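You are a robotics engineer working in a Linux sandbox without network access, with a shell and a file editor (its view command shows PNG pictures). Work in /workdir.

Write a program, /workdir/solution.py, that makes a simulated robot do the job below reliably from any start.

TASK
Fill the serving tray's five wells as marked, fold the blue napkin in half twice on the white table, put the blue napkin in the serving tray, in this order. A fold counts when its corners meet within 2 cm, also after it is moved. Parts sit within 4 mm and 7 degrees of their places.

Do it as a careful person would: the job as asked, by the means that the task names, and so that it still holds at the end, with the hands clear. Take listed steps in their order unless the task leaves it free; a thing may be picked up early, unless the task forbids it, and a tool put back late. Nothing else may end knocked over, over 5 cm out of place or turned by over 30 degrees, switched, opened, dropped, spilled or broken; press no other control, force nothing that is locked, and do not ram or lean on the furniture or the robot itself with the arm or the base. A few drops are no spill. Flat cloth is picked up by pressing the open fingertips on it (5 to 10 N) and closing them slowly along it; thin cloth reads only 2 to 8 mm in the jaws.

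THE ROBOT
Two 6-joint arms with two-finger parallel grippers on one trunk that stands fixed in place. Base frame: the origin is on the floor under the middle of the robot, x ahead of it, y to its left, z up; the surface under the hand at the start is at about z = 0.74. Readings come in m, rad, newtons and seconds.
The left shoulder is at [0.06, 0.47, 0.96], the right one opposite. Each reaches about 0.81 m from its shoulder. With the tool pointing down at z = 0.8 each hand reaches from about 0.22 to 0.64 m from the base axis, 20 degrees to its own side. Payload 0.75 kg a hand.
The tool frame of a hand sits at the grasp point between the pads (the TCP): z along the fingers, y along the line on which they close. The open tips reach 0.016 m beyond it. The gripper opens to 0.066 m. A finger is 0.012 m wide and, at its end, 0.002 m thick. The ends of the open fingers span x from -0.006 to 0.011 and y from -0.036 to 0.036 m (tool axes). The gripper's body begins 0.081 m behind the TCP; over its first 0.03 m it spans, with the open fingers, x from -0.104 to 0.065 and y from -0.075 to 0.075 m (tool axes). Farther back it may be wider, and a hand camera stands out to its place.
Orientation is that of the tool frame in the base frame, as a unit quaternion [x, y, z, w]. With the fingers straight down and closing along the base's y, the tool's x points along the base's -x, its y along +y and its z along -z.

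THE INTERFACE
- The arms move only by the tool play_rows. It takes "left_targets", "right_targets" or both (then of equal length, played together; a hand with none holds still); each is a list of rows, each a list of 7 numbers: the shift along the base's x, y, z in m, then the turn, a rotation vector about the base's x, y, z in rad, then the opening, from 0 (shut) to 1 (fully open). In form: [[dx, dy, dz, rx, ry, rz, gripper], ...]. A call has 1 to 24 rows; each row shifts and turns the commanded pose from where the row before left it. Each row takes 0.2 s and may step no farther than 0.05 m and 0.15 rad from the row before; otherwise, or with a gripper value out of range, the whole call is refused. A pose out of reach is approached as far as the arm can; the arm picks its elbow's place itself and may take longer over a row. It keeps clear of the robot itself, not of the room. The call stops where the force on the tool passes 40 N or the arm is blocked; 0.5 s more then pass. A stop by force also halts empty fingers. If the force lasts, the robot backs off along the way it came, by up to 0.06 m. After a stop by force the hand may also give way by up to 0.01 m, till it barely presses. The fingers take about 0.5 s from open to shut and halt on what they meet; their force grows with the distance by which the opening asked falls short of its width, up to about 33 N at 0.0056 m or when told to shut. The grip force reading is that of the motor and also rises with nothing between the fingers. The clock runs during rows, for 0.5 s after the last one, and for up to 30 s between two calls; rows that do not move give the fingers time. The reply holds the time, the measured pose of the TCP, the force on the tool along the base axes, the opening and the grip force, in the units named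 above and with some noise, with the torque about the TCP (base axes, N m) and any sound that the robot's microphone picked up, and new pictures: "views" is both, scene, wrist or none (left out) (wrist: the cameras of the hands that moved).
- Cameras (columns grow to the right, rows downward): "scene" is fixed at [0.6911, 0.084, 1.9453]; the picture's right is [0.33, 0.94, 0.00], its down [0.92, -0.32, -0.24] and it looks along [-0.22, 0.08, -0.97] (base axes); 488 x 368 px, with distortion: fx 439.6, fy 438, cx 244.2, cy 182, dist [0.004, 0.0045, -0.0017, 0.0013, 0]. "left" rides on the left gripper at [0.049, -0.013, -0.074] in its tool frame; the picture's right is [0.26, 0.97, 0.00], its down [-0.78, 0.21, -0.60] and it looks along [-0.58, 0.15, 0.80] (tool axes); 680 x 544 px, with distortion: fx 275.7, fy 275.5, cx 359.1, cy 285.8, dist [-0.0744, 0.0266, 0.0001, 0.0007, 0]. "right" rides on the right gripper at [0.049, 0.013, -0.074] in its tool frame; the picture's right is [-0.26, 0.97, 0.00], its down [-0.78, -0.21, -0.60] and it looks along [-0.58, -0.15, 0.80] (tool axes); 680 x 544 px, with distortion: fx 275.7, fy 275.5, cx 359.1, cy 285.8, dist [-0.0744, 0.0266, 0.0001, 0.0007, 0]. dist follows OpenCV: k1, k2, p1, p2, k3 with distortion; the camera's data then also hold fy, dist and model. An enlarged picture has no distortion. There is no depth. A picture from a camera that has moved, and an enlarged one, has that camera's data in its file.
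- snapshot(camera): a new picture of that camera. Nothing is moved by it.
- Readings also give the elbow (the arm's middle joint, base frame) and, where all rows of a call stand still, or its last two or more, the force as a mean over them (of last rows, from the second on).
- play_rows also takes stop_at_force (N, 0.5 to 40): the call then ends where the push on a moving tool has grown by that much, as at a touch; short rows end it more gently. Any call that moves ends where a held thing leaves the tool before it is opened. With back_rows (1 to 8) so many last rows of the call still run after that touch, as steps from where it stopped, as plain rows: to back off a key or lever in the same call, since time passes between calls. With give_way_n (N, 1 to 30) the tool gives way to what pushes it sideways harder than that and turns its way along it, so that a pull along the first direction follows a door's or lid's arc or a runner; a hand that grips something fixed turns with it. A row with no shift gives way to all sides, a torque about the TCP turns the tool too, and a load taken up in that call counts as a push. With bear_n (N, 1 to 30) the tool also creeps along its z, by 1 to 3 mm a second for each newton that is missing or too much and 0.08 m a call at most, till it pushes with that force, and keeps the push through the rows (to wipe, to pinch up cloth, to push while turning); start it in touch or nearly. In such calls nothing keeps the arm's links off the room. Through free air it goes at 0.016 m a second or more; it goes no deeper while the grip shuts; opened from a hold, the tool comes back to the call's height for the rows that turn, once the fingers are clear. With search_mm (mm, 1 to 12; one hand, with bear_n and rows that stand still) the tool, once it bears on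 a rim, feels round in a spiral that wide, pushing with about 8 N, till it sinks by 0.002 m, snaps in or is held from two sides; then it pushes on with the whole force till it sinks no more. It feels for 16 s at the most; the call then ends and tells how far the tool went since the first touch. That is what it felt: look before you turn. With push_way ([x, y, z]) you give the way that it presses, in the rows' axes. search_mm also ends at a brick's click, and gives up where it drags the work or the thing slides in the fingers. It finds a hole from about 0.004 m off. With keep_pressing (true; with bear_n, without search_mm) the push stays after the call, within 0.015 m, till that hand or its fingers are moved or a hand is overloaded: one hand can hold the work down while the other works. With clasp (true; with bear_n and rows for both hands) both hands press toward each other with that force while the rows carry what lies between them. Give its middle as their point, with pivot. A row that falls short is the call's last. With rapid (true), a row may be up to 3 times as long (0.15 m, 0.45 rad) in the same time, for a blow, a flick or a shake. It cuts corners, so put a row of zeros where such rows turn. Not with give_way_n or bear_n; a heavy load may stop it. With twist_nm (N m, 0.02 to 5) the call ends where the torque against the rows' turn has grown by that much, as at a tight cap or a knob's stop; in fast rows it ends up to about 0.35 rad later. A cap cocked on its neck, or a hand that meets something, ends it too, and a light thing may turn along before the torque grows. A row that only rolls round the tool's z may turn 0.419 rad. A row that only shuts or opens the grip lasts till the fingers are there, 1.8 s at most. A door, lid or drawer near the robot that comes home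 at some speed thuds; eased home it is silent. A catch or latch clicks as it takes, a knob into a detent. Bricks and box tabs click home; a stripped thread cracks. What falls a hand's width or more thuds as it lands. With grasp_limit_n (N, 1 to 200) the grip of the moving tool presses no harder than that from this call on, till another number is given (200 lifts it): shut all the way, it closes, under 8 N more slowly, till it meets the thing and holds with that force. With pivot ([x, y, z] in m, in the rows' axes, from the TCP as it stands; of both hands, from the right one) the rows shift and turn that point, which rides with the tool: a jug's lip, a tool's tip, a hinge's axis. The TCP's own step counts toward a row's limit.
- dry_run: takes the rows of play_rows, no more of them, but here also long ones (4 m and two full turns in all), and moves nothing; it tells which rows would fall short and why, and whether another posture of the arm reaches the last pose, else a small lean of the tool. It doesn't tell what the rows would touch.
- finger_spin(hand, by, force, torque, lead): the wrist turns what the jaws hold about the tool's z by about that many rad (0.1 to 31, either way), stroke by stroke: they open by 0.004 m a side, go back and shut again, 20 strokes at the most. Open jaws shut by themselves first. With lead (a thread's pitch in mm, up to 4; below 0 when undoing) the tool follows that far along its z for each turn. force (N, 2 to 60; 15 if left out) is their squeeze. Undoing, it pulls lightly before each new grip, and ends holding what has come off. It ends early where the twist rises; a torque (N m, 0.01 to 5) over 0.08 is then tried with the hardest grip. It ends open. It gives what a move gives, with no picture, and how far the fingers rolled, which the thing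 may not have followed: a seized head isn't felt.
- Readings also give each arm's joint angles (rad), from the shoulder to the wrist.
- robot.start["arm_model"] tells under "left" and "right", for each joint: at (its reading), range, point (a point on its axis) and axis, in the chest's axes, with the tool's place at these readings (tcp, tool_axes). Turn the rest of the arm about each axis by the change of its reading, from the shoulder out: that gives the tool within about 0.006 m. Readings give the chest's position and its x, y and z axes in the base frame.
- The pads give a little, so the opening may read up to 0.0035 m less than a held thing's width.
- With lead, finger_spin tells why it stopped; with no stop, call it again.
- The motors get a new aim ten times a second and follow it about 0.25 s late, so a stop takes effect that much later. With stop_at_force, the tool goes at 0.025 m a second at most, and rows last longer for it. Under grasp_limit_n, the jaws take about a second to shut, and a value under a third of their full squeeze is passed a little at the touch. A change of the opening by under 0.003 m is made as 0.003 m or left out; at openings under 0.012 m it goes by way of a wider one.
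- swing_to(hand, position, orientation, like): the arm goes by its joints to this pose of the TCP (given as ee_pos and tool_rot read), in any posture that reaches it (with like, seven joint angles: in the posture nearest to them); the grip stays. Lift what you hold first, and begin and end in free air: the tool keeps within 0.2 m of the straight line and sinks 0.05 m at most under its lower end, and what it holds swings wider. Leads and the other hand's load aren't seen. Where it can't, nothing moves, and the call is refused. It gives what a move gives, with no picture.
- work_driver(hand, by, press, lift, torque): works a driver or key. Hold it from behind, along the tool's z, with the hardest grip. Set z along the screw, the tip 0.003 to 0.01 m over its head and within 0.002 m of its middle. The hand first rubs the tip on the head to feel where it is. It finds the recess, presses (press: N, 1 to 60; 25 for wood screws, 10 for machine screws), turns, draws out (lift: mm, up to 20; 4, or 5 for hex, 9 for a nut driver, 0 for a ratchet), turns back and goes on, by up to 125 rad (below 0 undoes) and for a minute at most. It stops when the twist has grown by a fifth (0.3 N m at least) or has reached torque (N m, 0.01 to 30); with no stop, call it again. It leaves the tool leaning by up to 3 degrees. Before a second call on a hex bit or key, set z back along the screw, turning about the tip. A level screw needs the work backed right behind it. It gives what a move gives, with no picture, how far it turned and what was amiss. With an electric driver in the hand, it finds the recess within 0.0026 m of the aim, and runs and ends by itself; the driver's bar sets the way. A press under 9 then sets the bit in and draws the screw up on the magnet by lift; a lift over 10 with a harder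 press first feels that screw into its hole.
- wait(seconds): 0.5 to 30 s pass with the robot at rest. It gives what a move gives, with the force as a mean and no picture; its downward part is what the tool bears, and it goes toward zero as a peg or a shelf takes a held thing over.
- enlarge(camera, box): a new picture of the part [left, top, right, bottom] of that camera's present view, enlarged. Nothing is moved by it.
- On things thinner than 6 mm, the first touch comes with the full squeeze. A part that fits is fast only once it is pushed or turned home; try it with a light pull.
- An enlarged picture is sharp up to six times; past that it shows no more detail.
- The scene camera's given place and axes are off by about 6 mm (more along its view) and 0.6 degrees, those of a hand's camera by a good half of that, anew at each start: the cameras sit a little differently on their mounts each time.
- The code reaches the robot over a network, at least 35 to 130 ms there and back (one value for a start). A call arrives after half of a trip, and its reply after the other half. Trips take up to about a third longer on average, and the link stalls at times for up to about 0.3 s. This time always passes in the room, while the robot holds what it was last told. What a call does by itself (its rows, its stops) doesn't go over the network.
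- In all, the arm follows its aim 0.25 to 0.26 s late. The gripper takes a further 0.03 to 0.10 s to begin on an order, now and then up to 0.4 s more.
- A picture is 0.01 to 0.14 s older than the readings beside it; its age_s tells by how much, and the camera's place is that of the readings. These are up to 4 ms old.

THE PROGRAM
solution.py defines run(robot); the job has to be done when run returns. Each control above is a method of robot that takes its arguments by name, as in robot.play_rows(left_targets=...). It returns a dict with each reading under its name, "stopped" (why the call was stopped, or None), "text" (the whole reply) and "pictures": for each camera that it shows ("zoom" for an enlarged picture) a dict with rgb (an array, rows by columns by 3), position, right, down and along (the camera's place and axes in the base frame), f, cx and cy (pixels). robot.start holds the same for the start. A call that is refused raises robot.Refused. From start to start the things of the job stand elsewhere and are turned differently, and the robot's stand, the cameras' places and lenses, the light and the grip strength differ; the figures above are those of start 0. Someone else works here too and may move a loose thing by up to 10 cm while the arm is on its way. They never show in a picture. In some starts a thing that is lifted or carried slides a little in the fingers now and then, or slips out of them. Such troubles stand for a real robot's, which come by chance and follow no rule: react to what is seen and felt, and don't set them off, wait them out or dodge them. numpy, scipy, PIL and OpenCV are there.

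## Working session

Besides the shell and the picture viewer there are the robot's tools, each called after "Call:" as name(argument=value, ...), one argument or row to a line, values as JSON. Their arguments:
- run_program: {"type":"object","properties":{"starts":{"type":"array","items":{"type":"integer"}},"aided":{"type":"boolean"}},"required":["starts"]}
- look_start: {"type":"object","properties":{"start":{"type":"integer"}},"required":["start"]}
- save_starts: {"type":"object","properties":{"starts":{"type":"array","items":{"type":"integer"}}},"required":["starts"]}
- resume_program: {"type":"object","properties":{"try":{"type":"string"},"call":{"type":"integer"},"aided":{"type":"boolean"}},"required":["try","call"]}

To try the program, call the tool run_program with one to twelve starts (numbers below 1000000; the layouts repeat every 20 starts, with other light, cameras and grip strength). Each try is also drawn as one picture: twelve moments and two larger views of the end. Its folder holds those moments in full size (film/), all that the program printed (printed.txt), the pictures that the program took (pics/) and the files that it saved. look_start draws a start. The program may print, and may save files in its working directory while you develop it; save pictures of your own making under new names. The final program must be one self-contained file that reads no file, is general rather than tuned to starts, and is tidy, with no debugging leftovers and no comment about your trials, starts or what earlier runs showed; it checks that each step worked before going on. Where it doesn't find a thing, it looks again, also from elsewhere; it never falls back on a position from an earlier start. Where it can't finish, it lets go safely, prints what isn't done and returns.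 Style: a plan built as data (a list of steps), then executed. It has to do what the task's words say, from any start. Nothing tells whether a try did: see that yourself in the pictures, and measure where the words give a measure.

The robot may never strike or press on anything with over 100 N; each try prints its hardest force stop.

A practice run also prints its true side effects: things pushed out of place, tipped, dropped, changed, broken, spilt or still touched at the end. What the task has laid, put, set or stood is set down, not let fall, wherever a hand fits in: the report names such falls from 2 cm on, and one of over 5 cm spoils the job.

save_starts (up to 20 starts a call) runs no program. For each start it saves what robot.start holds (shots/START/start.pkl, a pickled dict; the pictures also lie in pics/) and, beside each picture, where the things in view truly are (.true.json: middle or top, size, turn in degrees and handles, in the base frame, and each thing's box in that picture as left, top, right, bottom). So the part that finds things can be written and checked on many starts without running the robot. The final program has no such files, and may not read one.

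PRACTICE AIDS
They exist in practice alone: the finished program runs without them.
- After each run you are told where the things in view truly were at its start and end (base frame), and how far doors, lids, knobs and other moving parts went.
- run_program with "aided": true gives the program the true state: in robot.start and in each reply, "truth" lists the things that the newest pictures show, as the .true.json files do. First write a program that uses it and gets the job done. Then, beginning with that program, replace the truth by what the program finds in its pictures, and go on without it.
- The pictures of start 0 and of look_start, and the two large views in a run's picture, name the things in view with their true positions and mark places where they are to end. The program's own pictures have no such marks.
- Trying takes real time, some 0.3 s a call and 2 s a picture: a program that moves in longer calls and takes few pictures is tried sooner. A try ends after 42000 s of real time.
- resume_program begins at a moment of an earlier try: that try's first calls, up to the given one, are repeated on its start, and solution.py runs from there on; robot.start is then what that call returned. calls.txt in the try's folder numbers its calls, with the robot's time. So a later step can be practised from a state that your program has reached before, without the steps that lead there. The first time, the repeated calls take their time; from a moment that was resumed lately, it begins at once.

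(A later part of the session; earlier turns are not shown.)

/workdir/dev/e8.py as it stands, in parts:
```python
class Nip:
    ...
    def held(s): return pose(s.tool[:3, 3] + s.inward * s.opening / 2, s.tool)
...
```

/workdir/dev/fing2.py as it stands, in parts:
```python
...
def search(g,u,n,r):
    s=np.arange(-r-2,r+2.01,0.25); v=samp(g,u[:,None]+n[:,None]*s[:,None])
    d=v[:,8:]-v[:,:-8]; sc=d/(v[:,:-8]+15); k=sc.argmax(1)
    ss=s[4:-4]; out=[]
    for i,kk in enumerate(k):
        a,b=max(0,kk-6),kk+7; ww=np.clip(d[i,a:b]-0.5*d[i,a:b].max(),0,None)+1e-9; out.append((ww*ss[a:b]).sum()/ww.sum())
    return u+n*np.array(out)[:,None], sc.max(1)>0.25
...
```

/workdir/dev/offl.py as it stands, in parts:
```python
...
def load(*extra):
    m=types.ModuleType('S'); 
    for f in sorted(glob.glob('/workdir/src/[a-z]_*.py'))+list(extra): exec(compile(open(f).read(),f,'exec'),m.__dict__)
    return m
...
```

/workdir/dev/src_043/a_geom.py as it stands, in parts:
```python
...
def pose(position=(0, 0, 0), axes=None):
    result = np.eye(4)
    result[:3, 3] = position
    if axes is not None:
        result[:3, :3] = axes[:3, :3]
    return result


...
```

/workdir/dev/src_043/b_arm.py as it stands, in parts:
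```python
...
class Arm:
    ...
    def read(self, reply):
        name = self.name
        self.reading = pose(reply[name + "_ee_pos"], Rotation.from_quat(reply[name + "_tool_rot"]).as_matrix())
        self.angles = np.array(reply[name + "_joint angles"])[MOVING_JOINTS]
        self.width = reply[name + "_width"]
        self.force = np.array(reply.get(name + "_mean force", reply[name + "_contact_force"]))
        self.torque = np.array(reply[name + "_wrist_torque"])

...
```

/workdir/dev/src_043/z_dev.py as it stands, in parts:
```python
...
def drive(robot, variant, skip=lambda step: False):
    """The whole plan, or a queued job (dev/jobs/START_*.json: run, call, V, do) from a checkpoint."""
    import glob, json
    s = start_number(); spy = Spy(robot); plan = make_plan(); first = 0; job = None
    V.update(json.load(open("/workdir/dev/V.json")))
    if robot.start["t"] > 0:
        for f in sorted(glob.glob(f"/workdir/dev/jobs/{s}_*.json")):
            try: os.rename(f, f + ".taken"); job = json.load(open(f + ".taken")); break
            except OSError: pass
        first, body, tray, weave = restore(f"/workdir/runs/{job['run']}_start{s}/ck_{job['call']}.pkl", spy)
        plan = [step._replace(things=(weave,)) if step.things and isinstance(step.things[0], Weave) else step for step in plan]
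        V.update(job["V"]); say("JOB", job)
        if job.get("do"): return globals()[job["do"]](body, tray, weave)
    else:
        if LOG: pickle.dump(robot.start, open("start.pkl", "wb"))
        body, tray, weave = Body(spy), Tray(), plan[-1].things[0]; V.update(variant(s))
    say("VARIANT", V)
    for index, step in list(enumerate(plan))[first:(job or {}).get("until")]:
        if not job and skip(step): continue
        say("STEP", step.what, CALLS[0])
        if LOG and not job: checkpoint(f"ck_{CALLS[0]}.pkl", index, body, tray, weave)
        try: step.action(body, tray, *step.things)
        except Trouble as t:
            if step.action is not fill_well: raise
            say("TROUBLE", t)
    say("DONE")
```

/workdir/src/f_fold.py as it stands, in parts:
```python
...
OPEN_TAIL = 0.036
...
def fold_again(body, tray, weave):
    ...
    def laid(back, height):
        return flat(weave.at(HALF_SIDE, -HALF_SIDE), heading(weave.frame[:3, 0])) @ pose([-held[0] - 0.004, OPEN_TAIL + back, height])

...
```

```bash
cd /workdir && python3 - <<'E'
import re,json
p='src/f_fold.py'; t=open(p).read()
t=t.replace("pose([-held[0] - 0.004, OPEN_TAIL + back, height])","pose([-held[0] - 0.001, OPEN_TAIL + back, height])")
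open(p,'w').write(t)
V=json.load(open('dev/V.json'))
V['lay']=[[[0.145,0.156,-0.011,-0.008],[0.052,0.07,0.0,-0.003]],[[0.002,0.022,-0.002,0],[-0.002,0.014,-0.003,0]]]
json.dump(V,open('dev/V.json','w'))
E
cp -r src dev/src_047; cat > dev/t50.py <<'E'
import re,glob,sys
import numpy as np
rows=[]
for run in sys.argv[1:]:
  for d in sorted(glob.glob(f'/workdir/runs/{run}_start*'),key=lambda x:int(x.split('start')[-1])):
    try: t=open(d+'/log.txt').read()
    except OSError: continue
    if 'NAPKIN hanging' not in t or 'SPREAD fold1' not in t: continue
    u=t[:t.index('NAPKIN hanging')]
    m=re.findall(r'NAPKIN closed (\[\[.*?\]\]).*d13 (.*)',u); w=re.findall(r'closed (left|right).*WIDTH (\S+)',u)
    c=np.array(eval(re.search(r'SPREAD fold1 \d+ (\[\[.*?\]\])',t).group(1)))
    dd=list(map(int,m[-1][1].split()))
    rows.append((min(dd[:2]),d[-11:],len(m),dd[:2],[x[1] for x in w[-2:]],(c[0]-c[3])[:2].tolist(),(c[1]-c[2])[:2].tolist(),re.findall(r'sides (\[.*?\])',t)[:1]))
print(len(rows),'retries',sum(r[2]>1 for r in rows))
rows.sort()
for r in rows[:10]+rows[len(rows)//2:][:2]+rows[-4:]: print(*r[1:])
a=np.array([r[5]+r[6] for r in rows]); print(np.percentile(a,[0,5,50,95,100],axis=0))
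E
python3 dev/t50.py 036 037 038 039 043 044 045 046 047
```

```text
107 retries 0
043_start61 1 [325, 287] ['2.2', '2.7'] [3, 17] [12, 18] ['[14, 190, 1, 180]']
046_start68 1 [297, 320] ['3.5', '2.0'] [10, 6] [2, 6] ['[1, 179, 2, 179]']
/037_start0 1 [321, 306] ['4.9', '2.7'] [22, -7] [-20, -4] ['[-2, 179, 1, 179]']
046_start77 1 [322, 310] ['2.1', '3.7'] [20, -3] [-8, -4] ['[3, 177, 1, 179]']
037_start17 1 [317, 322] ['4.0', '2.0'] [17, -13] [-34, -10] ['[-16, 179, -2, 178]']
038_start10 1 [318, 322] ['1.7', '3.7'] [12, 4] [0, 4] ['[0, 182, 2, 180]']
047_start61 1 [318, 322] ['1.6', '2.4'] [11, 5] [0, 6] ['[0, 181, 1, 180]']
/036_start4 1 [319, 321] ['1.7', '2.0'] [14, 4] [0, 6] ['[-1, 179, 1, 177]']
043_start63 1 [319, 322] ['1.9', '1.5'] [15, 4] [0, 4] ['[1, 181, 4, 180]']
044_start61 1 [319, 322] ['1.6', '1.9'] [12, 4] [0, 6] ['[0, 180, 2, 180]']
038_start17 1 [321, 322] ['2.4', '4.4'] [13, 6] [4, 6] ['[1, 181, 2, 179]']
039_start40 1 [321, 323] ['2.0', '2.0'] [15, 5] [2, 6] ['[0, 180, 1, 177]']
036_start18 1 [323, 323] ['1.8', '1.8'] [13, 5] [4, 2] ['[1, 180, 1, 180]']
043_start60 1 [323, 323] ['2.0', '2.0'] [13, 5] [2, 4] ['[0, 179, 2, 177]']
045_start70 1 [323, 323] ['2.3', '2.3'] [10, 6] [2, 6] ['[-1, 179, 1, 179]']
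046_start67 1 [323, 323] ['2.0', '2.0'] [12, 3] [0, 4] ['[0, 181, 3, 180]']
[[  3. -13. -34. -12.]
 [  8.   2.  -2.   2.]
 [ 13.   5.   2.   4.]
 [ 20.   6.   2.   6.]
 [ 25.  17.  12.  18.]]
```

```bash
cd /workdir && for r in 043_start61 046_start68 046_start77 037_start0 037_start17; do echo == $r; sed -n '/truth map/,/NAPKIN hanging/p' runs/$r/log.txt | grep -E "pressed|closed|NAPKIN|^\[" | cut -c1-200 | tail -12 | grep -v "e\[" ; grep -B4 "NAPKIN closed" runs/$r/log.txt | head -2 | cut -c1-170;  grep "SPREAD" runs/$r/log.txt; done
```

```text
== 043_start61
    pressed left [ 1.3 -1.8  3.4] [-0.4 -0.4 -0.1]
    pressed right [-0.9 -0.5  2.5] [-0.2  0.  -0.1]
    closed left [ 1.4 -4.   3.1] [-0.6 -0.6 -0.5] WIDTH 2.2
    closed right [-1.  -0.   2.6] [-0.2 -0.1  0. ] WIDTH 2.7
    NAPKIN closed [[350, 121, 741], [305, -238, 741], [587, -293, 741], [669, 60, 741]] 0.758 0.88 d03 d12 d01 d23 d02 d13 325 287 362 362 477 470
    NAPKIN hanging [[586, 73, 758], [555, -285, 775], [581, -295, 772], [597, 67, 764]] 0.937 0.1 d03 d12 d01 d23 d02 d13 14 28 360 362 368 355
    pressed right [-0.9 -0.5  2.5] [-0.2  0.  -0.1]
[84] t=165.7 (227) | l [500.4  70.3 759.5] e[ 0.  -2.2 -0.3] F[-4.  4.  8.] w2.2 | r [ 454.8 -240.4  758.6] e[-0.2  0.5  0.1] F[3. 1. 8.] w2.7 
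SPREAD fold1 385 [[-8, 376, 1], [6, 9, 1], [-6, -9, 1], [-11, 359, 2]] at [508, -292] top 0.765 0.52
SPREAD left off 50 [[4, -40, 1], [5, 10, 1], [-5, -10, 1], [-8, -33, 1]] at [542, -73] top 0.762 0.28
== 046_start68
    pressed left [3.6 2.4 1.3] [-0.1 -0.5  0.4]
    pressed left [-1.4 -2.9  1.2] [-0.4  0.1  0.1]
    closed left [-1.4 -3.9  1.2] [-0.4 -0.  -0.7] WIDTH 3.5
    closed right [ 1.9 -2.2  0. ] [-0.2 -0.1  0.3] WIDTH 2.0
    NAPKIN closed [[309, 130, 741], [241, -227, 741], [556, -284, 741], [601, 77, 741]] 0.755 0.89 d03 d12 d01 d23 d02 d13 297 320 363 364 482 471
    NAPKIN hanging [[570, 86, 776], [567, -275, 757], [575, -288, 762], [606, 70, 777]] 0.938 0.09 d03 d12 d01 d23 d02 d13 39 16 362 360 374 348
    pressed left [-1.4 -2.9  1.2] [-0.4  0.1  0.1]
[18] t=42.4 (147) | l [439.2  84.4 757.2] e[-0.1 -1.   0. ] F[ 5. -6.  8.] w3.5 | r [ 404.8 -222.4  756. ] e[ 1.  -0.4 -0.2] F[2. 1. 7.] w2.0 
SPREAD fold1 369 [[1, 366, 1], [1, 3, 1], [-1, -3, 1], [-9, 360, 2]] at [524, -258] top 0.76 0.51
SPREAD left off 91 [[-32, 83, 2], [0, 3, 1], [0, -3, 1], [-32, 51, 7]] at [568, -24] top 0.766 0.25
== 046_start77
    pressed left [-0.8  1.5  2.7] [ 0.4  0.3 -0. ]
    pressed right [-1.1  1.2  2.4] [ 0.1 -0.  -0. ]
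    closed left [-0.2  1.3  2.6] [ 0.3  0.3 -0.3] WIDTH 2.1
    closed right [-1.1  2.3  2.2] [ 0.3 -0.1 -0.2] WIDTH 3.7
    NAPKIN closed [[324, 147, 741], [336, -216, 741], [646, -218, 741], [646, 146, 741]] 0.76 0.9 d03 d12 d01 d23 d02 d13 322 310 363 364 487 477
    NAPKIN hanging [[584, 58, 758], [548, -300, 775], [571, -303, 766], [592, 57, 769]] 0.94 0.09 d03 d12 d01 d23 d02 d13 14 25 360 361 361 360
    pressed right [-1.1  1.2  2.4] [ 0.1 -0.  -0. ]
[20] t=46.1 (128) | l [501.8 108.7 758.6] e[ 0.5 -0.2 -0.1] F[1. 0. 8.] w2.1 | r [ 504.2 -204.   758.2] e[ 0.   1.1 -0.2] F[3. 2. 8.] w3.7 
SPREAD fold1 368 [[13, 363, 1], [-4, -2, 1], [4, 2, 1], [-7, 366, 1]] at [517, -314] top 0.763 0.51
SPREAD left off 23 [[8, -9, 3], [-4, -1, 1], [4, 1, 1], [-4, -21, 1]] at [553, -94] top 0.77 0.26
== 037_start0
    pressed left [-0.2 -0.5  1.8] [ 0.1 -0.2 -0.4]
    pressed right [0.7 0.7 3. ] [0.1 0.1 0.3]
    closed left [-0.4 -0.1  1.8] [ 0.  -0.2 -0.3] WIDTH 4.9
    closed right [1.6 2.4 2.9] [ 0.2 -0.3  0.6] WIDTH 2.7
    NAPKIN closed [[280, 167, 741], [286, -197, 741], [592, -205, 741], [601, 159, 741]] 0.758 0.9 d03 d12 d01 d23 d02 d13 321 306 364 364 486 475
    NAPKIN hanging [[593, 32, 758], [563, -326, 776], [586, -330, 764], [601, 31, 771]] 0.936 0.1 d03 d12 d01 d23 d02 d13 15 26 360 361 362 359
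    pressed right [0.7 0.7 3. ] [0.1 0.1 0.3]
[12] t=29.1 (62) | l [429.2 119.5 757.8] e[-0.2  0.4  0.1] F[-1.  2.  6.] w4.9 | r [ 430.7 -192.5  759. ] e[0.7 1.7 0. ] F[-3. -3.  7.] w2.7 
SPREAD fold1 370 [[18, 361, 1], [-10, -2, 1], [10, 2, 1], [-4, 368, 1]] at [504, -341] top 0.769 0.51
SPREAD left off 26 [[17, -4, 3], [-9, -4, 1], [9, 4, 1], [2, -18, 1]] at [512, -102] top 0.765 0.27
== 037_start17
    pressed left [-1.2  0.   2.3] [ 0.1 -0.1  0.1]
    pressed right [-2.  -1.3  2. ] [-0.4  0.1 -0.1]
    closed left [0.7 1.  2.3] [-0.2 -0.   0.3] WIDTH 4.0
    closed right [-1.8  0.9  2. ] [-0.2 -0.  -0.1] WIDTH 2.0
    NAPKIN closed [[333, 153, 741], [339, -211, 741], [661, -211, 741], [650, 152, 741]] 0.758 0.92 d03 d12 d01 d23 d02 d13 317 322 364 363 490 478
    NAPKIN hanging [[575, 68, 759], [582, -293, 775], [600, -283, 746], [577, 76, 772]] 0.936 0.1 d03 d12 d01 d23 d02 d13 15 36 361 361 352 369
    pressed right [-2.  -1.3  2. ] [-0.4  0.1 -0.1]
[20] t=45.5 (94) | l [509.9 122.8 758.4] e[1.9 1.1 0.1] F[ 2. -1.  7.] w4.0 | r [ 505.6 -190.6  758. ] e[0.2 2.1 0. ] F[-4. -3.  7.] w2.0 
SPREAD fold1 376 [[21, 357, 1], [-17, -5, 1], [17, 5, 1], [4, 370, 2]] at [544, -281] top 0.76 0.54
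```

```bash
cd /workdir && ls && wc -l src/*.py && cat dev/V.json && cat dev/clean.py && cat dev/build.sh
```

```text
__pycache__
dev
pics
runs
shots
solution.py
src
start0
   251 src/a_geom.py
   425 src/b_arm.py
   165 src/c_cloth_see.py
   186 src/d_tray_see.py
   324 src/e_fill.py
   404 src/f_fold.py
   113 src/g_carry.py
   111 src/z_dev.py
  1979 total
{"rtail": 0.0, "lead": 0.02, "spine": 0.034, "tilt": 0.157, "lag": 0.005, "more": 0.012, "rx": -0.005, "depths": [0.027, 0.032, 0.029, 0.036, 0.032, 0.04], "across": 0.025, "ryaw": 32, "rlean": 44, "rtilt": 0.035, "rlag": 0.0035, "rforce": 3, "lay": [[[0.145, 0.156, -0.011, -0.008], [0.052, 0.07, 0.0, -0.003]], [[0.002, 0.022, -0.002, 0], [-0.002, 0.014, -0.003, 0]]], "looks": [1], "draw": [0, -0.008], "off": [[0.008, 0.008], [0.017, 0.018], [0.028, 0.03], [0.04, 0.05], [0.045, 0.08]]}"""Builds the clean solution.py from src/ without the development aids."""
import re, glob, sys, json, runpy
DEV = r'(?:note|say|trace|nap|state|spread|map_truth|keep)\(|hands\(body\)'
V = json.load(open("dev/V.json"))
out = []
for path in sorted(glob.glob("src/[a-y]_*.py")):
    for line in open(path).read().split("\n")[:-1]:
        text = line.strip()
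        if re.match(rf'(?:for [^:]*: |if [^:]*: )?(?:{DEV})', text) or text.endswith("#D"): continue
        out.append(re.sub(rf'; (?:{DEV}).*$', '', line))
text = "\n".join(out) + "\n"
text = re.sub(r'V\["(\w+)"\]', lambda m: repr(V[m.group(1)]), text)
text = text.replace("except Trouble as t:", "except Trouble:")
target = sys.argv[1] if len(sys.argv) > 1 else "solution.py"
open(target, "w").write(text)
m = runpy.run_path(target); assert "run" in m
print("clean", len(out), "lines; longest", max(map(len, out)), "; left over:", re.findall(rf'\b(?:{DEV})', text))
#!/bin/bash
cd /workdir; cat src/[a-y]_*.py src/z_dev.py "$@" > solution.py; python3 -m py_compile solution.py && python3 -c "
import runpy; m=runpy.run_path('solution.py'); assert 'run' in m and 'trial' in m; print('built')"
```

```bash
cd /workdir && cat src/a_geom.py src/b_arm.py
```

```text
"""Fills the serving tray's wells, folds the napkin twice and lays it in the tray."""
import re
from collections import namedtuple
from contextlib import suppress

import cv2
import numpy as np
from scipy import ndimage
from scipy.interpolate import CubicHermiteSpline
from scipy.optimize import least_squares
from scipy.spatial.transform import Rotation

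HANDS = ("left", "right")
UP = np.array([0.0, 0.0, 1.0])
TABLE_Z = 0.74


# ---------------------------------------------------------------- geometry

def turn(vector):
    return Rotation.from_rotvec(vector).as_matrix()


def turn_vector(matrix):
    return Rotation.from_matrix(matrix[:3, :3]).as_rotvec()


def pose(position=(0, 0, 0), axes=None):
    result = np.eye(4)
    result[:3, 3] = position
    if axes is not None:
        result[:3, :3] = axes[:3, :3]
    return result


def inverse(frame):
    return pose(-frame[:3, :3].T @ frame[:3, 3], frame[:3, :3].T)


def apply(frame, points):
    return np.asarray(points, float) @ frame[:3, :3].T + frame[:3, 3]


def nudged(frame, step, pivot=None):
    """The frame shifted by step[:3] and turned by step[3:] about the pivot (default: its origin)."""
    pivot = frame[:3, 3] if pivot is None else pivot
    rotation = turn(step[3:6])
    return pose(pivot + step[:3] + rotation @ (frame[:3, 3] - pivot), rotation @ frame[:3, :3])


def gap(frame, other):
    """The step that takes the frame to the other one."""
    return np.r_[other[:3, 3] - frame[:3, 3], turn_vector(other[:3, :3] @ frame[:3, :3].T)]


def unit(vectors):
    return vectors / (np.linalg.norm(vectors, axis=-1, keepdims=True) + 1e-12)


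def heading(vector):
    return np.arctan2(vector[1], vector[0])


def level(angle):
    return np.array([np.cos(angle), np.sin(angle), 0.0])


def wrap(angle):
    return (angle + np.pi) % (2 * np.pi) - np.pi


def pointing_down(yaw, lean=0.0):
    """Tool axes with the hand camera facing along yaw and the fingers leaning that way."""
    return turn(UP * yaw) @ turn([0, -lean, 0]) @ np.diag([-1.0, 1.0, -1.0])


def grid(*axes):
    return np.stack(np.meshgrid(*axes, indexing="ij"), -1).reshape(-1, len(axes))


# ---------------------------------------------------------------- pictures

class View:
    """A picture together with its lens and the place of its camera."""

    def __init__(self, picture):
        self.rgb = np.asarray(picture["rgb"], np.float32)
        self.size = np.array(self.rgb.shape[1::-1])
        axes = np.stack([picture["right"], picture["down"], picture["along"]], 1)
        self.camera = pose(picture["position"], Rotation.from_matrix(axes).as_matrix())
        self.focal = np.array([picture["f"], picture.get("fy", picture["f"])])
        self.middle = np.array([picture["cx"], picture["cy"]])
        self.dist = np.array(picture.get("dist", np.zeros(5)), float)
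        self.hidden = np.zeros(self.rgb.shape[:2], np.uint8)
        self.white = np.percentile(self.rgb[::4, ::4, 1], 95)
        self._blurred = {}

    def project(self, points, camera=None):
        local = apply(inverse(self.camera if camera is None else camera), points)
        return self.pixels(local)

    def pixels(self, local):
        depth = np.maximum(local[..., 2], 0.3 * np.linalg.norm(local, axis=-1))
        x, y = local[..., 0] / depth, local[..., 1] / depth
        k1, k2, p1, p2, k3 = self.dist
        r = x * x + y * y
        gain = 1 + r * (k1 + r * (k2 + r * k3))
        bent = np.stack([x * gain + 2 * p1 * x * y + p2 * (r + 2 * x * x),
                         y * gain + p1 * (r + 2 * y * y) + 2 * p2 * x * y], -1)
        return bent * self.focal + self.middle

    def on_plane(self, pixels, height, camera=None):
        camera = self.camera if camera is None else camera
        flat = (np.asarray(pixels, float).reshape(-1, 1, 2) - self.middle) / self.focal
        flat = cv2.undistortPoints(flat, np.eye(3), self.dist).reshape(-1, 2)
        rays = np.c_[flat, np.ones(len(flat))] @ camera[:3, :3].T
        return camera[:3, 3] + rays * ((height - camera[2, 3]) / rays[:, 2:])

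    def sees(self, pixels, margin=3):
        inside = ((pixels > margin) & (pixels < self.size - 1 - margin)).all(-1)
        index = np.clip(pixels, 0, self.size - 1).astype(int)
        return inside & (self.hidden[index[..., 1], index[..., 0]] == 0)

    def colour(self, pixels, blur=0.7):
        if blur not in self._blurred:
            self._blurred[blur] = cv2.GaussianBlur(self.rgb, (0, 0), blur)
        return sample(self._blurred[blur], pixels)


def sample(image, pixels):
    """The image's values at these pixel positions, interpolated."""
    flat = np.asarray(pixels, np.float32).reshape(-1, 2)
    padded = np.pad(flat, ((0, -len(flat) % 1024 or 1024 * (len(flat) == 0)), (0, 0))).reshape(-1, 1024, 2)
    values = cv2.remap(image, padded, None, cv2.INTER_LINEAR, borderMode=cv2.BORDER_REPLICATE)
    return values.reshape(-1, *image.shape[2:])[:len(flat)].reshape(*np.shape(pixels)[:-1], *image.shape[2:])


class Edges:
    """Points on a thing's edges, each with its direction and its look.

    A look is the change of log colour from the edge's left to its right, then the least brightness of its lighter
    side as a share of the picture's white.
    """

    def __init__(self, points=(), tangents=(), looks=()):
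        self.points, self.tangents = np.reshape(points, (-1, 3)), np.reshape(tangents, (-1, 3))
        self.looks = np.reshape(looks, (-1, 4))

    def __len__(self):
        return len(self.points)

    def __add__(self, other):
        return Edges(np.r_[self.points, other.points], np.r_[self.tangents, other.tangents],
                     np.r_[self.looks, other.looks])

    def __getitem__(self, index):
        return Edges(self.points[index], self.tangents[index], self.looks[index])

    def moved(self, frame):
        return Edges(apply(frame, self.points), self.tangents @ frame[:3, :3].T, self.looks)

    @staticmethod
    def line(start, end, look, count):
        start, end = np.array(start, float), np.array(end, float)
        shares = (np.arange(count)[:, None] + 1) / (count + 1)
        return Edges(start + shares * (end - start), [unit(end - start)] * count, [look] * count)

    @staticmethod
    def circle(middle, radius, look, count):
        angles = np.arange(count) * 2 * np.pi / count
        radial = np.stack([np.cos(angles), np.sin(angles), 0 * angles], 1)
        return Edges(middle + radius * radial, np.cross(UP, radial), [look] * count)

    def in_picture(self, view, camera):
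        """Pixel positions, and the unit normals that point to each edge's right."""
        pixels = view.project(self.points, camera)
        along = unit(view.project(self.points + 1e-4 * self.tangents, camera) - pixels)
        return pixels, np.stack([-along[:, 1], along[:, 0]], 1)


def likeness(view, left, right, looks):
    """Near 1 where the colours left and right of an edge have the expected look, 0 or less where they don't."""
    seen, expected = np.log((right + 8) / (left + 8)), looks[..., :3]
    dot = np.einsum("...i,...i", seen, expected)
    power = (expected ** 2).sum(-1)
    astray = np.maximum(np.einsum("...i,...i", seen, seen) - dot ** 2 / power, 0) / power
    score = np.clip(dot / power, -0.3, 1.0) - 1.5 * np.minimum(np.sqrt(astray), 0.4) * (dot > 0)
    light = np.maximum(left[..., 1], right[..., 1]) >= looks[..., 3] * view.white
    return np.where(light, score, np.minimum(score, 0))


def locate_edges(view, edges, camera, radius):
    """Where each edge lies in the picture, sought along its normal; also which were in view and which were found."""
    pixels, normals = edges.in_picture(view, camera)
    offsets = np.arange(-radius - 2, radius + 2.01, 0.5)
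    colours = view.colour(pixels[:, None] + normals[:, None] * offsets[:, None])
    score = likeness(view, colours[:, :-8], colours[:, 8:], edges.looks[:, None])
    slope = np.maximum(((colours[:, 6:-2] - colours[:, 2:-6]) * unit(edges.looks[:, None, :3])).sum(-1), 0)
    offsets = offsets[4:-4]
    merit = np.maximum(score, 0) * np.sqrt(slope) * np.exp(-0.5 * (offsets / (radius + 1)) ** 2)
    best = merit.argmax(1)
    near = slope * (abs(offsets - offsets[best][:, None]) <= 2)
    weights = np.maximum(near - 0.6 * near.max(1, keepdims=True), 0) + 1e-9 * (offsets == offsets[best][:, None])
    shift = (weights * offsets).sum(1) / weights.sum(1)
    visible = view.sees(pixels + 3 * normals) & view.sees(pixels - 3 * normals)
    found = visible & (score[np.arange(len(best)), best] > 0.25) & (abs(shift) < radius - 0.25)
    return pixels + normals * shift[:, None], normals, visible, found


class Fit:
    """Parameters refined till a model's edges lie on those of a picture.

    edges_at(parameters) gives the edges and camera_at(parameters) the camera's pose among them. The parameters are
    scaled so that each is expected to be about 1 or less, and are held toward zero by that much.
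    """

    def __init__(self, view, edges_at, camera_at, guess, radii=(8, 5, 3, 3)):
        x = np.array(guess, float)
        for radius in radii:
            targets, normals, visible, found = locate_edges(view, edges_at(x), camera_at(x), radius)

            def misfit(y):
                return ((view.project(edges_at(y).points, camera_at(y)) - targets) * normals).sum(1)[found]

            errors = misfit(x)
            slopes = np.stack([(misfit(x + 1e-3 * row) - errors) * 1e3 for row in np.eye(len(x))], 1)
            for _ in range(4):
                weights = 1 / (1 + (errors / (0.25 * radius)) ** 2) / 1.5 ** 2
                normal = slopes.T @ (slopes * weights[:, None]) + np.eye(len(x))
                x -= np.linalg.solve(normal, slopes.T @ (weights * errors) + x)
                errors = misfit(x)
        self.x, self.covariance = x, np.linalg.inv(normal)
        self.count = int((abs(errors) < 1.2).sum())
        self.share = self.count / max(visible.sum(), 1)


def best_camera(view, edges, camera, pivot, steps, width):
    """Of the camera's poses after these steps about the pivot, the one under which the edges match best."""
    edges = edges[view.sees(view.project(edges.points, camera), -20)]
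    if len(edges) < 10:
        return camera
    edges = edges[::len(edges) // 200 + 1]
    _, normals = edges.in_picture(view, camera)
    scores = []
    for chunk in np.array_split(steps, len(steps) // 400 + 1):
        turns = Rotation.from_rotvec(chunk[:, 3:]).as_matrix()
        places = pivot + chunk[:, :3] + turns @ (camera[:3, 3] - pivot)
        pixels = view.pixels((edges.points - places[:, None]) @ (turns @ camera[:3, :3]))
        left, right = (view.colour(pixels + side * width * normals, width / 2) for side in (-1, 1))
        scores.append((likeness(view, left, right, edges.looks) * view.sees(pixels)).sum(1))
    return nudged(camera, steps[np.concatenate(scores).argmax()], pivot)


# ---------------------------------------------------------------- the arms

FULL_OPENING = 0.066
TIP = np.array([0.0035, 0.0, 0.016])
FINGER_OUTLINE = np.array([[0.01593, 0.01748, -0.02], [0.00856, 0.0005, 0.01757],
                           [-0.00134, 0.00007, 0.01647], [-0.02433, 0.00638, -0.048]])
FINGER_LOOK = (1.0, 0.9, 0.9, 0.0)
MOVING_JOINTS = [0, 1, 3, 4, 5, 6]
LONGEST_SPAN = 0.586


class Trouble(Exception):
    """A step did not work out."""


def finger_outlines(width):
    return [(FINGER_OUTLINE + [0, width / 2, 0]) * [1, side, 1] for side in (-1, 1)]


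def finger_edges(width):
    edges = Edges()
    for outline in finger_outlines(width):
        for index, count in enumerate((14, 5, 20)):
            ends = outline[index:index + 2]
            edges += Edges.line(*(ends if outline[0, 1] > 0 else ends[::-1]), FINGER_LOOK, count)
    return edges


class Arm:
    """One arm: its kinematics, and what the pictures have shown of how its tool truly lies.

    The error of the readings is put down to offsets of the six joints, of the tool on the wrist, and of the whole arm
    in the scene camera's frame. Each fitted hand picture refines these offsets.
    """

    SPREAD = np.r_[0.012, 0.012, 0.015, 0.03, 0.025, 0.04, [0.001] * 3, 0.004, 0.004, 0.01, 0.015, 0.015, 0.002, 0.012]
    UNEXPLAINED = np.r_[[0.001] * 3, [0.003] * 3]

    def __init__(self, name, start):
        self.name, self.hand = name, 1 if name == "right" else -1
        model = start["arm_model"][name]
        chest = pose(start["chest position"], np.array(start["chest axes"]).T)
        self.joint_points = apply(chest, np.array(model["point"])[MOVING_JOINTS])
        self.joint_axes = unit(np.array(model["axis"])[MOVING_JOINTS] @ chest[:3, :3].T)
        self.rest_angles = np.array(model["at"])[MOVING_JOINTS]
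        self.limits = np.array(model["range"])[MOVING_JOINTS]
        self.rest_tool = chest @ pose(model["tcp"], Rotation.from_matrix(np.array(model["tool_axes"]).T).as_matrix())
        self.shoulder = self.joint_points[1]
        self.wrist = apply(inverse(self.rest_tool), self.joint_points[4])
        self.offsets = np.zeros(len(self.SPREAD))
        self.covariance = np.diag(self.SPREAD ** 2)
        self.extra = np.zeros(6)
        self.read(start)
        self.senses = np.zeros(6)
        self.restart(nudged(self.reading, 0.85 * self.lead(self.angles)))
        self.opening = min(self.width, FULL_OPENING)
        self.mount = inverse(self.reading) @ View(start["pictures"][name]).camera
        self.mount_share = 0.5

    def read(self, reply):
        name = self.name
        self.reading = pose(reply[name + "_ee_pos"], Rotation.from_quat(reply[name + "_tool_rot"]).as_matrix())
        self.angles = np.array(reply[name + "_joint angles"])[MOVING_JOINTS]
        self.width = reply[name + "_width"]
        self.force = np.array(reply.get(name + "_mean force", reply[name + "_contact_force"]))
        self.torque = np.array(reply[name + "_wrist_torque"])

    def restart(self, command):
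        """Takes note that the robot holds this command and has come to rest."""
        self.command, self.aim, self.trim = command, self.reading, np.zeros(6)

    def correct(self):
        """Takes what the arm has fallen short of its aim as something to make up for in the next short moves."""
        self.trim, self.aim = self.trim + gap(self.reading, self.aim), self.reading

    def lead(self, angles):
        """How far the command has to be ahead of the reading to make up for weight and for the joints' friction."""
        tool, slopes = self.kinematics(angles)
        lever = -slopes[2] - np.cross(slopes[3:].T, tool[:3, :3] @ self.wrist)[:, 2]
        sag = [0, 3.02 * lever[1] - 0.23, 0.98 * lever[2] + 0.21, 0, 0.04 - 2.24 * slopes[2, 4], 0]
        slack = np.array([0.25, 0.03 + 1.46 * lever[1], 0.47, 0.12, 0.08, 0.32])
        return slopes @ np.radians(0.9 * slack * self.senses - sag)

    def rows(self, plan, plain):
        """The rows of play_rows for a list of readings with their openings, and the command after each of them.

        Plain rows keep the lead as it is. A row that moves the fingers gets a small shift, or it would wait for them.
< truncated lines 341-393 >
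...np.linalg.solve(moves.T @ moves + 1e-5 * np.eye(3), moves.T @ (target - apply(tool, point)))
        return self.kinematics(angles)[0]

    def wrist_way(self, angles, wrist_angles, tips):
        """Readings that take the fingertips through these points while the wrist's joints turn evenly to these angles."""
        angles, way = angles.copy(), []
        for tip, wrist in zip(tips, np.linspace(angles[3:], wrist_angles, len(tips) + 1)[1:]):
            angles[3:] = wrist
            way.append(self.bring(angles, [0, 1, 2], TIP, tip))
        return way

    def span(self, tool):
        """How far the arm is stretched; a wrist below the shoulder counts for more, as the shoulder nears its stop."""
        reach = apply(tool, self.wrist) - self.shoulder - self.shift
        return np.linalg.norm(reach) + 0.28 * max(0.0, -reach[2])

    @property
    def shift(self):
        """Where the base's origin lies by the scene camera's reckoning."""
        return self.offsets[12:15]

    def bearing(self, point):
        return heading(point - self.shoulder)

    def reaches(self, tool, spare=0.0):
        if self.span(tool) > LONGEST_SPAN - spare:
            return False
        angles = self.angles_for(self.reading_for(tool))
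        return bool((angles > self.limits[:, 0] + 0.12).all() and (angles < self.limits[:, 1] - 0.12).all())

    def leaning(self, tool, axis=None, spare=0.0):
        """This pose, leant about the fingertips (and about the axis, if given) just enough to be in reach."""
        tip = apply(tool, TIP)
        axis = np.cross(UP, level(self.bearing(tip))) if axis is None else axis
        options = [nudged(tool, np.r_[0, 0, 0, axis * angle * way], tip)
                   for angle in np.arange(0, 1.0, 0.01) for way in (1, -1)]
        fitting = [option for option in options if self.span(option) <= LONGEST_SPAN - spare]
        return fitting[0] if fitting else min(options, key=self.span)

    def effects(self, reading, angles):
        """How each of the offsets shifts and turns the tool."""
        axes = np.kron(np.eye(2), reading[:3, :3])
        about_up = np.r_[np.cross(UP, reading[:3, 3] - [0.5, 0.1, 0]), UP]
        return np.c_[self.kinematics(angles)[1], axes, np.eye(6)[:, :3], about_up]

    @property
    def tool(self):
        """Where the tool truly is."""
        return nudged(self.reading, self.effects(self.reading, self.angles) @ self.offsets + self.extra)

    @property
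    def aim_tool(self):
        """Where the tool would truly be, had it reached its aim."""
        return nudged(self.tool, gap(self.reading, self.aim))

    def reading_for(self, tool, wrist=None):
        """The reading at which the tool truly has this pose."""
        error = self.effects(tool, self.angles_for(tool, wrist)) @ self.offsets + self.extra
        return nudged(tool, -error)

    def find_mount(self, view):
        """Finds where the hand camera sits on the tool from the outline of the fingers."""
        edges = finger_edges(self.width)
        across, along = np.arange(-0.010, 0.0101, 0.0014), np.arange(-0.018, 0.0181, 0.003)
        shifts = grid(across, across, along) @ self.mount[:3, :3].T
        rough = best_camera(view, edges, self.mount, np.zeros(3), np.c_[shifts, 0 * shifts], 4)
        spread = np.r_[[0.006] * 3, [0.005] * 3]
        fit = Fit(view, lambda x: edges, lambda x: nudged(self.mount, x * spread), gap(self.mount, rough) / spread)
        if fit.share > self.mount_share and fit.count > 40:
            self.mount, self.mount_share = nudged(self.mount, fit.x * spread), fit.share

    def view(self, picture):
        """A hand picture with the camera's true pose as far as known, and the fingers marked as hiding the rest."""
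        view = View(picture)
        if self.mount_share < 0.75 and self.width > 0.06:
            self.find_mount(view)
        view.camera = self.tool @ self.mount
        for back, tip, far_tip, root in finger_outlines(self.width):
            outline = np.r_[np.linspace(tip + 1.8 * (back - tip), tip, 8),
                            np.linspace(far_tip, far_tip + 1.3 * (root - far_tip), 8)]
            pixels = view.project(outline, self.mount)
            border = view.size[0] * (tip[1] > 0)
            rest = [[pixels[-1, 0], 2 * view.size[1]], [border, 2 * view.size[1]], [border, pixels[0, 1]]]
            cv2.fillPoly(view.hidden, [np.r_[pixels, rest].astype(np.int32)], 1)
        view.hidden = cv2.dilate(view.hidden, np.ones((5, 5)))
        return view

    def take_bearings(self, view, edges_from, loose=0.0):
        """Refines the offsets from known edges in a hand picture; edges_from(eye) gives those seen from there.

        The thing with these edges may have slid by about the distance loose. Returns how it has moved, or None if
        the edges are not found.
        """
        effects = self.effects(self.reading, self.angles)
        root = np.linalg.cholesky(self.covariance)
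        expected = effects @ self.offsets
        tool = nudged(self.reading, expected)
        slides = loose * np.eye(6)[:, [0, 1, 5]] * [1, 1, 3]
        steps = np.c_[effects @ root, np.diag(self.UNEXPLAINED), slides]
        camera, guess = tool @ self.mount, np.zeros(steps.shape[1])
        edges = edges_from(camera[:3, 3])
        doubt = np.linalg.norm(steps, axis=1)
        rough = camera
        if doubt[3:].max() > 0.02 or doubt[:3].max() > 0.006:
            shifts, turns = np.arange(-0.036, 0.0361, 0.006), np.arange(-0.12, 0.121, 0.03)
            rough = best_camera(view, edges, camera, tool[:3, 3], grid(shifts, shifts, [0], [0], [0], turns), 5)
        if doubt[3:].max() > 0.012 or doubt[:3].max() > 0.003:
            shifts, turns = np.array([-0.005, 0, 0.005]), np.arange(-0.03, 0.031, 0.015)
            rough = best_camera(view, edges, rough, tool[:3, 3], grid(shifts, shifts, shifts, turns, turns, turns), 3)
            guess = np.linalg.pinv(steps) @ gap(tool, rough @ inverse(self.mount))
        fit = Fit(view, lambda x: edges, lambda x: nudged(self.reading, expected + steps @ x) @ self.mount, guess)
        note("bearings", self.name, fit.count, round(fit.share, 2), round(np.linalg.norm(fit.x), 1), 1e3 * (steps @ fit.x), 1e3 * fit.x[-3:] * loose)
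        if fit.count < 25 or fit.share < (0.3 if np.linalg.norm(fit.x) < 2 else 0.55) or np.linalg.norm(fit.x) > 6:
            return None
        size = len(self.offsets)
        self.offsets = self.offsets + root @ fit.x[:size]
        self.covariance = root @ fit.covariance[:size, :size] @ root.T + np.diag((0.01 * self.SPREAD) ** 2)
        self.extra = self.UNEXPLAINED * fit.x[size:size + 6]
        view.camera = self.tool @ self.mount
        return nudged(np.eye(4), -slides @ fit.x[-3:], self.tool[:3, 3])


def between(start, end, share):
    return nudged(start, share * gap(start, end))


def straight(start, end, step):
    """Poses from after start up to end, no farther apart than step."""
    way = gap(start, end)
    count = int(max(1, np.ceil(np.linalg.norm(way[:3]) / step), np.ceil(np.linalg.norm(way[3:]) / 0.14)))
    return [nudged(start, way * (index + 1) / count) for index in range(count)]


def raised(tool, height):
    return pose(tool[:3, 3] + UP * height, tool)


def tip_at(point, axes):
    """The tool pose that puts the middle between the fingertips at this point."""
    return pose(point - axes[:3, :3] @ TIP, axes)


class Body:
    """The robot: moves its arms to true poses and takes its pictures."""

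    def __init__(self, robot):
        self.robot = robot
        self.arms = {name: Arm(name, robot.start) for name in HANDS}
        self.left, self.right = self.arms["left"], self.arms["right"]
        self.overview = View(robot.start["pictures"]["scene"])
        self.scene_shift = np.zeros(3)
        self.pictures = {}
        for arm in self.arms.values():
            arm.view(robot.start["pictures"][arm.name])

    def play(self, ways, openings=None, **options):
        """Plays a list of readings for each arm, a row each; returns why the arms stopped early, if they did.

        An arm's opening is one number, reached gradually, or a list with one for each row. Where an arm falls a
        little short of a row, the remaining rows are played all the same.
        """
        count = max(len(way) for way in ways.values())
        plans = {}
        for arm, way in ways.items():
            opening = (openings or {}).get(arm, arm.opening)
            widths = opening if np.ndim(opening) else np.linspace(arm.opening, opening, count + 1)[1:]
            plans[arm] = list(zip(way + way[-1:] * (count - len(way)), widths))
        done = 0
        while done < count:
            last = min(done + 24, count)
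            parts = {arm: arm.rows(plan[done:last], "bear_n" in options) for arm, plan in plans.items()}
            reply = self.robot.play_rows(**{arm.name + "_targets": rows for arm, (rows, _) in parts.items()},
                                         **{key: options[key] for key in options if last == count or key != "views"})
            short = re.search(r"out of reach.*?row (\d+)", reply["text"])
            played = int(short.group(1)) if short else last - done
            done += played
            self.pictures = reply["pictures"]
            for arm in self.arms.values():
                arm.read(reply)
            for arm, plan in plans.items():
                (arm.aim, arm.opening), arm.command = plan[done - 1], parts[arm][1][played - 1]
            trace(self, reply, plans)
            astray = max(np.linalg.norm(gap(arm.reading, arm.aim)[:3]) for arm in plans)
            for arm in plans:
                if reply["stopped"] or "bear_n" in options or f"{arm.name} hand out of" in reply["text"]:
                    arm.restart(arm.reading)
            if reply["stopped"]:
                return reply["stopped"]
            if short and astray > 0.04:
                raise Trouble("a pose is out of the arm's reach")
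        return None

    def route(self, arm, tools, step):
        """Readings that lead through these true poses; a wide turn goes the way round that the wrist allows."""
        way = [arm.aim]
        for tool in tools:
            ends = way[-1], arm.reading_for(tool)
            angles = [arm.angles_for(end) for end in ends]
            stages = int(abs(angles[1][5] - angles[0][5]) // 1.8) * 2
            for share in np.arange(1, stages) / max(stages, 1):
                turned = arm.kinematics(angles[0] + share * (angles[1] - angles[0]))[0]
                way += straight(way[-1], pose(between(*ends, share)[:3, 3], turned), step)
            way += straight(way[-1], ends[1], step)
        return way[1:]

    def move(self, goals, openings=None, step=0.04, rest=0, **options):
        """Moves each arm through its true pose or list of them; the arms start together."""
        ways = {arm: self.route(arm, goal if isinstance(goal, list) else [goal], step) for arm, goal in goals.items()}
        return self.play({arm: way + way[-1:] * rest for arm, way in ways.items()}, openings, **options)

    def glide(self, arm, tools, step, **options):
        """Moves through true poses near the straight wrist, in more rows where the joints have to turn fast."""
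        coarse = [arm.aim] + self.route(arm, tools, step)
        changes = abs(np.diff([arm.angles_for(tool) for tool in coarse], axis=0)).max(1)
        way = [between(start, end, share) for start, end, change in zip(coarse, coarse[1:], changes)
               for share in np.linspace(0, 1, int(min(5, change // 0.22 + 1)) + 1)[1:]]
        stopped = self.play({arm: way + way[-1:]}, **options)
        arm.correct()
        return stopped

    def swing(self, arm, reading, wrist):
        """Goes by the joints to a reading, with the wrist bent down (1) or up (-1)."""
        angles = arm.angles_for(reading, wrist)
        arm.senses = np.clip(arm.senses + (angles - arm.angles) / 0.001, -1, 1)
        command = nudged(reading, arm.lead(angles))
        reply = self.robot.swing_to(hand=arm.name, position=command[:3, 3].tolist(),
                                    orientation=Rotation.from_matrix(command[:3, :3]).as_quat().tolist(),
                                    like=np.insert(angles, 2, 0.0).tolist())
        self.pictures = {}
        arm.read(reply)
        arm.aim = reading
        trace(self, reply, [arm])
        arm.restart(arm.reading if reply["stopped"] else command)
        if reply["stopped"] or arm.angles[4] * wrist < 0:
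            raise Trouble("the wrist did not turn over")

    def grip(self, openings, rows=1, **options):
        return self.play({arm: [arm.aim] * rows for arm in openings}, openings, **options)

    def travel(self, goals, openings=None, **options):
        """Moves through free air and notes how far each arm fell short."""
        stopped = self.move(goals, openings, rest=1, **options)
        if stopped:
            raise Trouble(f"an arm was stopped on its way ({stopped})")
        for arm in goals:
            arm.correct()

    def ease(self, arm, point, target, step=0.006, **options):
        """Brings a point of the tool's frame to a target near by, with the shoulder's lift and the wrist alone.

        The tool tilts a little, but no stiff joint has to turn back against its friction.
        """
        angles, start, shift = arm.angles_for(arm.aim), apply(arm.aim, point), target - apply(arm.aim_tool, point)
        shares = np.linspace(0, 1, int(np.linalg.norm(shift) / step) + 2)[1:]
        way = [arm.bring(angles, [1, 3, 4], point, start + share * shift) for share in shares]
        stopped = self.play({arm: way + way[-1:]}, **options)
        arm.correct()
        return stopped

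    def settle(self, goals, within=0.0015, tries=3):
        """Brings the arms to their true poses despite the joints' friction."""
        for _ in range(tries):
            self.travel(goals)
            goals = {arm: goal for arm, goal in goals.items() if np.linalg.norm(gap(arm.tool, goal)[:3]) > within}
            if not goals:
                break

    def hand_view(self, arm):
        """What the hand camera shows now."""
        if arm.name not in self.pictures:
            self.pictures.update(self.robot.snapshot(camera=arm.name)["pictures"])
        return arm.view(self.pictures[arm.name])

    def scene_view(self, points=None):
        """A new picture from the scene camera, enlarged round the points if there are any."""
        if points is None:
            view = View(self.robot.snapshot(camera="scene")["pictures"]["scene"])
        else:
            pixels = self.overview.project(points)
            low = np.clip(pixels.min(0), 0, self.overview.size - 20)
            high = np.clip(pixels.max(0), low + 20, self.overview.size)
            view = View(self.robot.enlarge(camera="scene", box=[int(v) for v in (*low, *high)])["pictures"]["zoom"])
        view.camera[:3, 3] += self.scene_shift
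        return view
```

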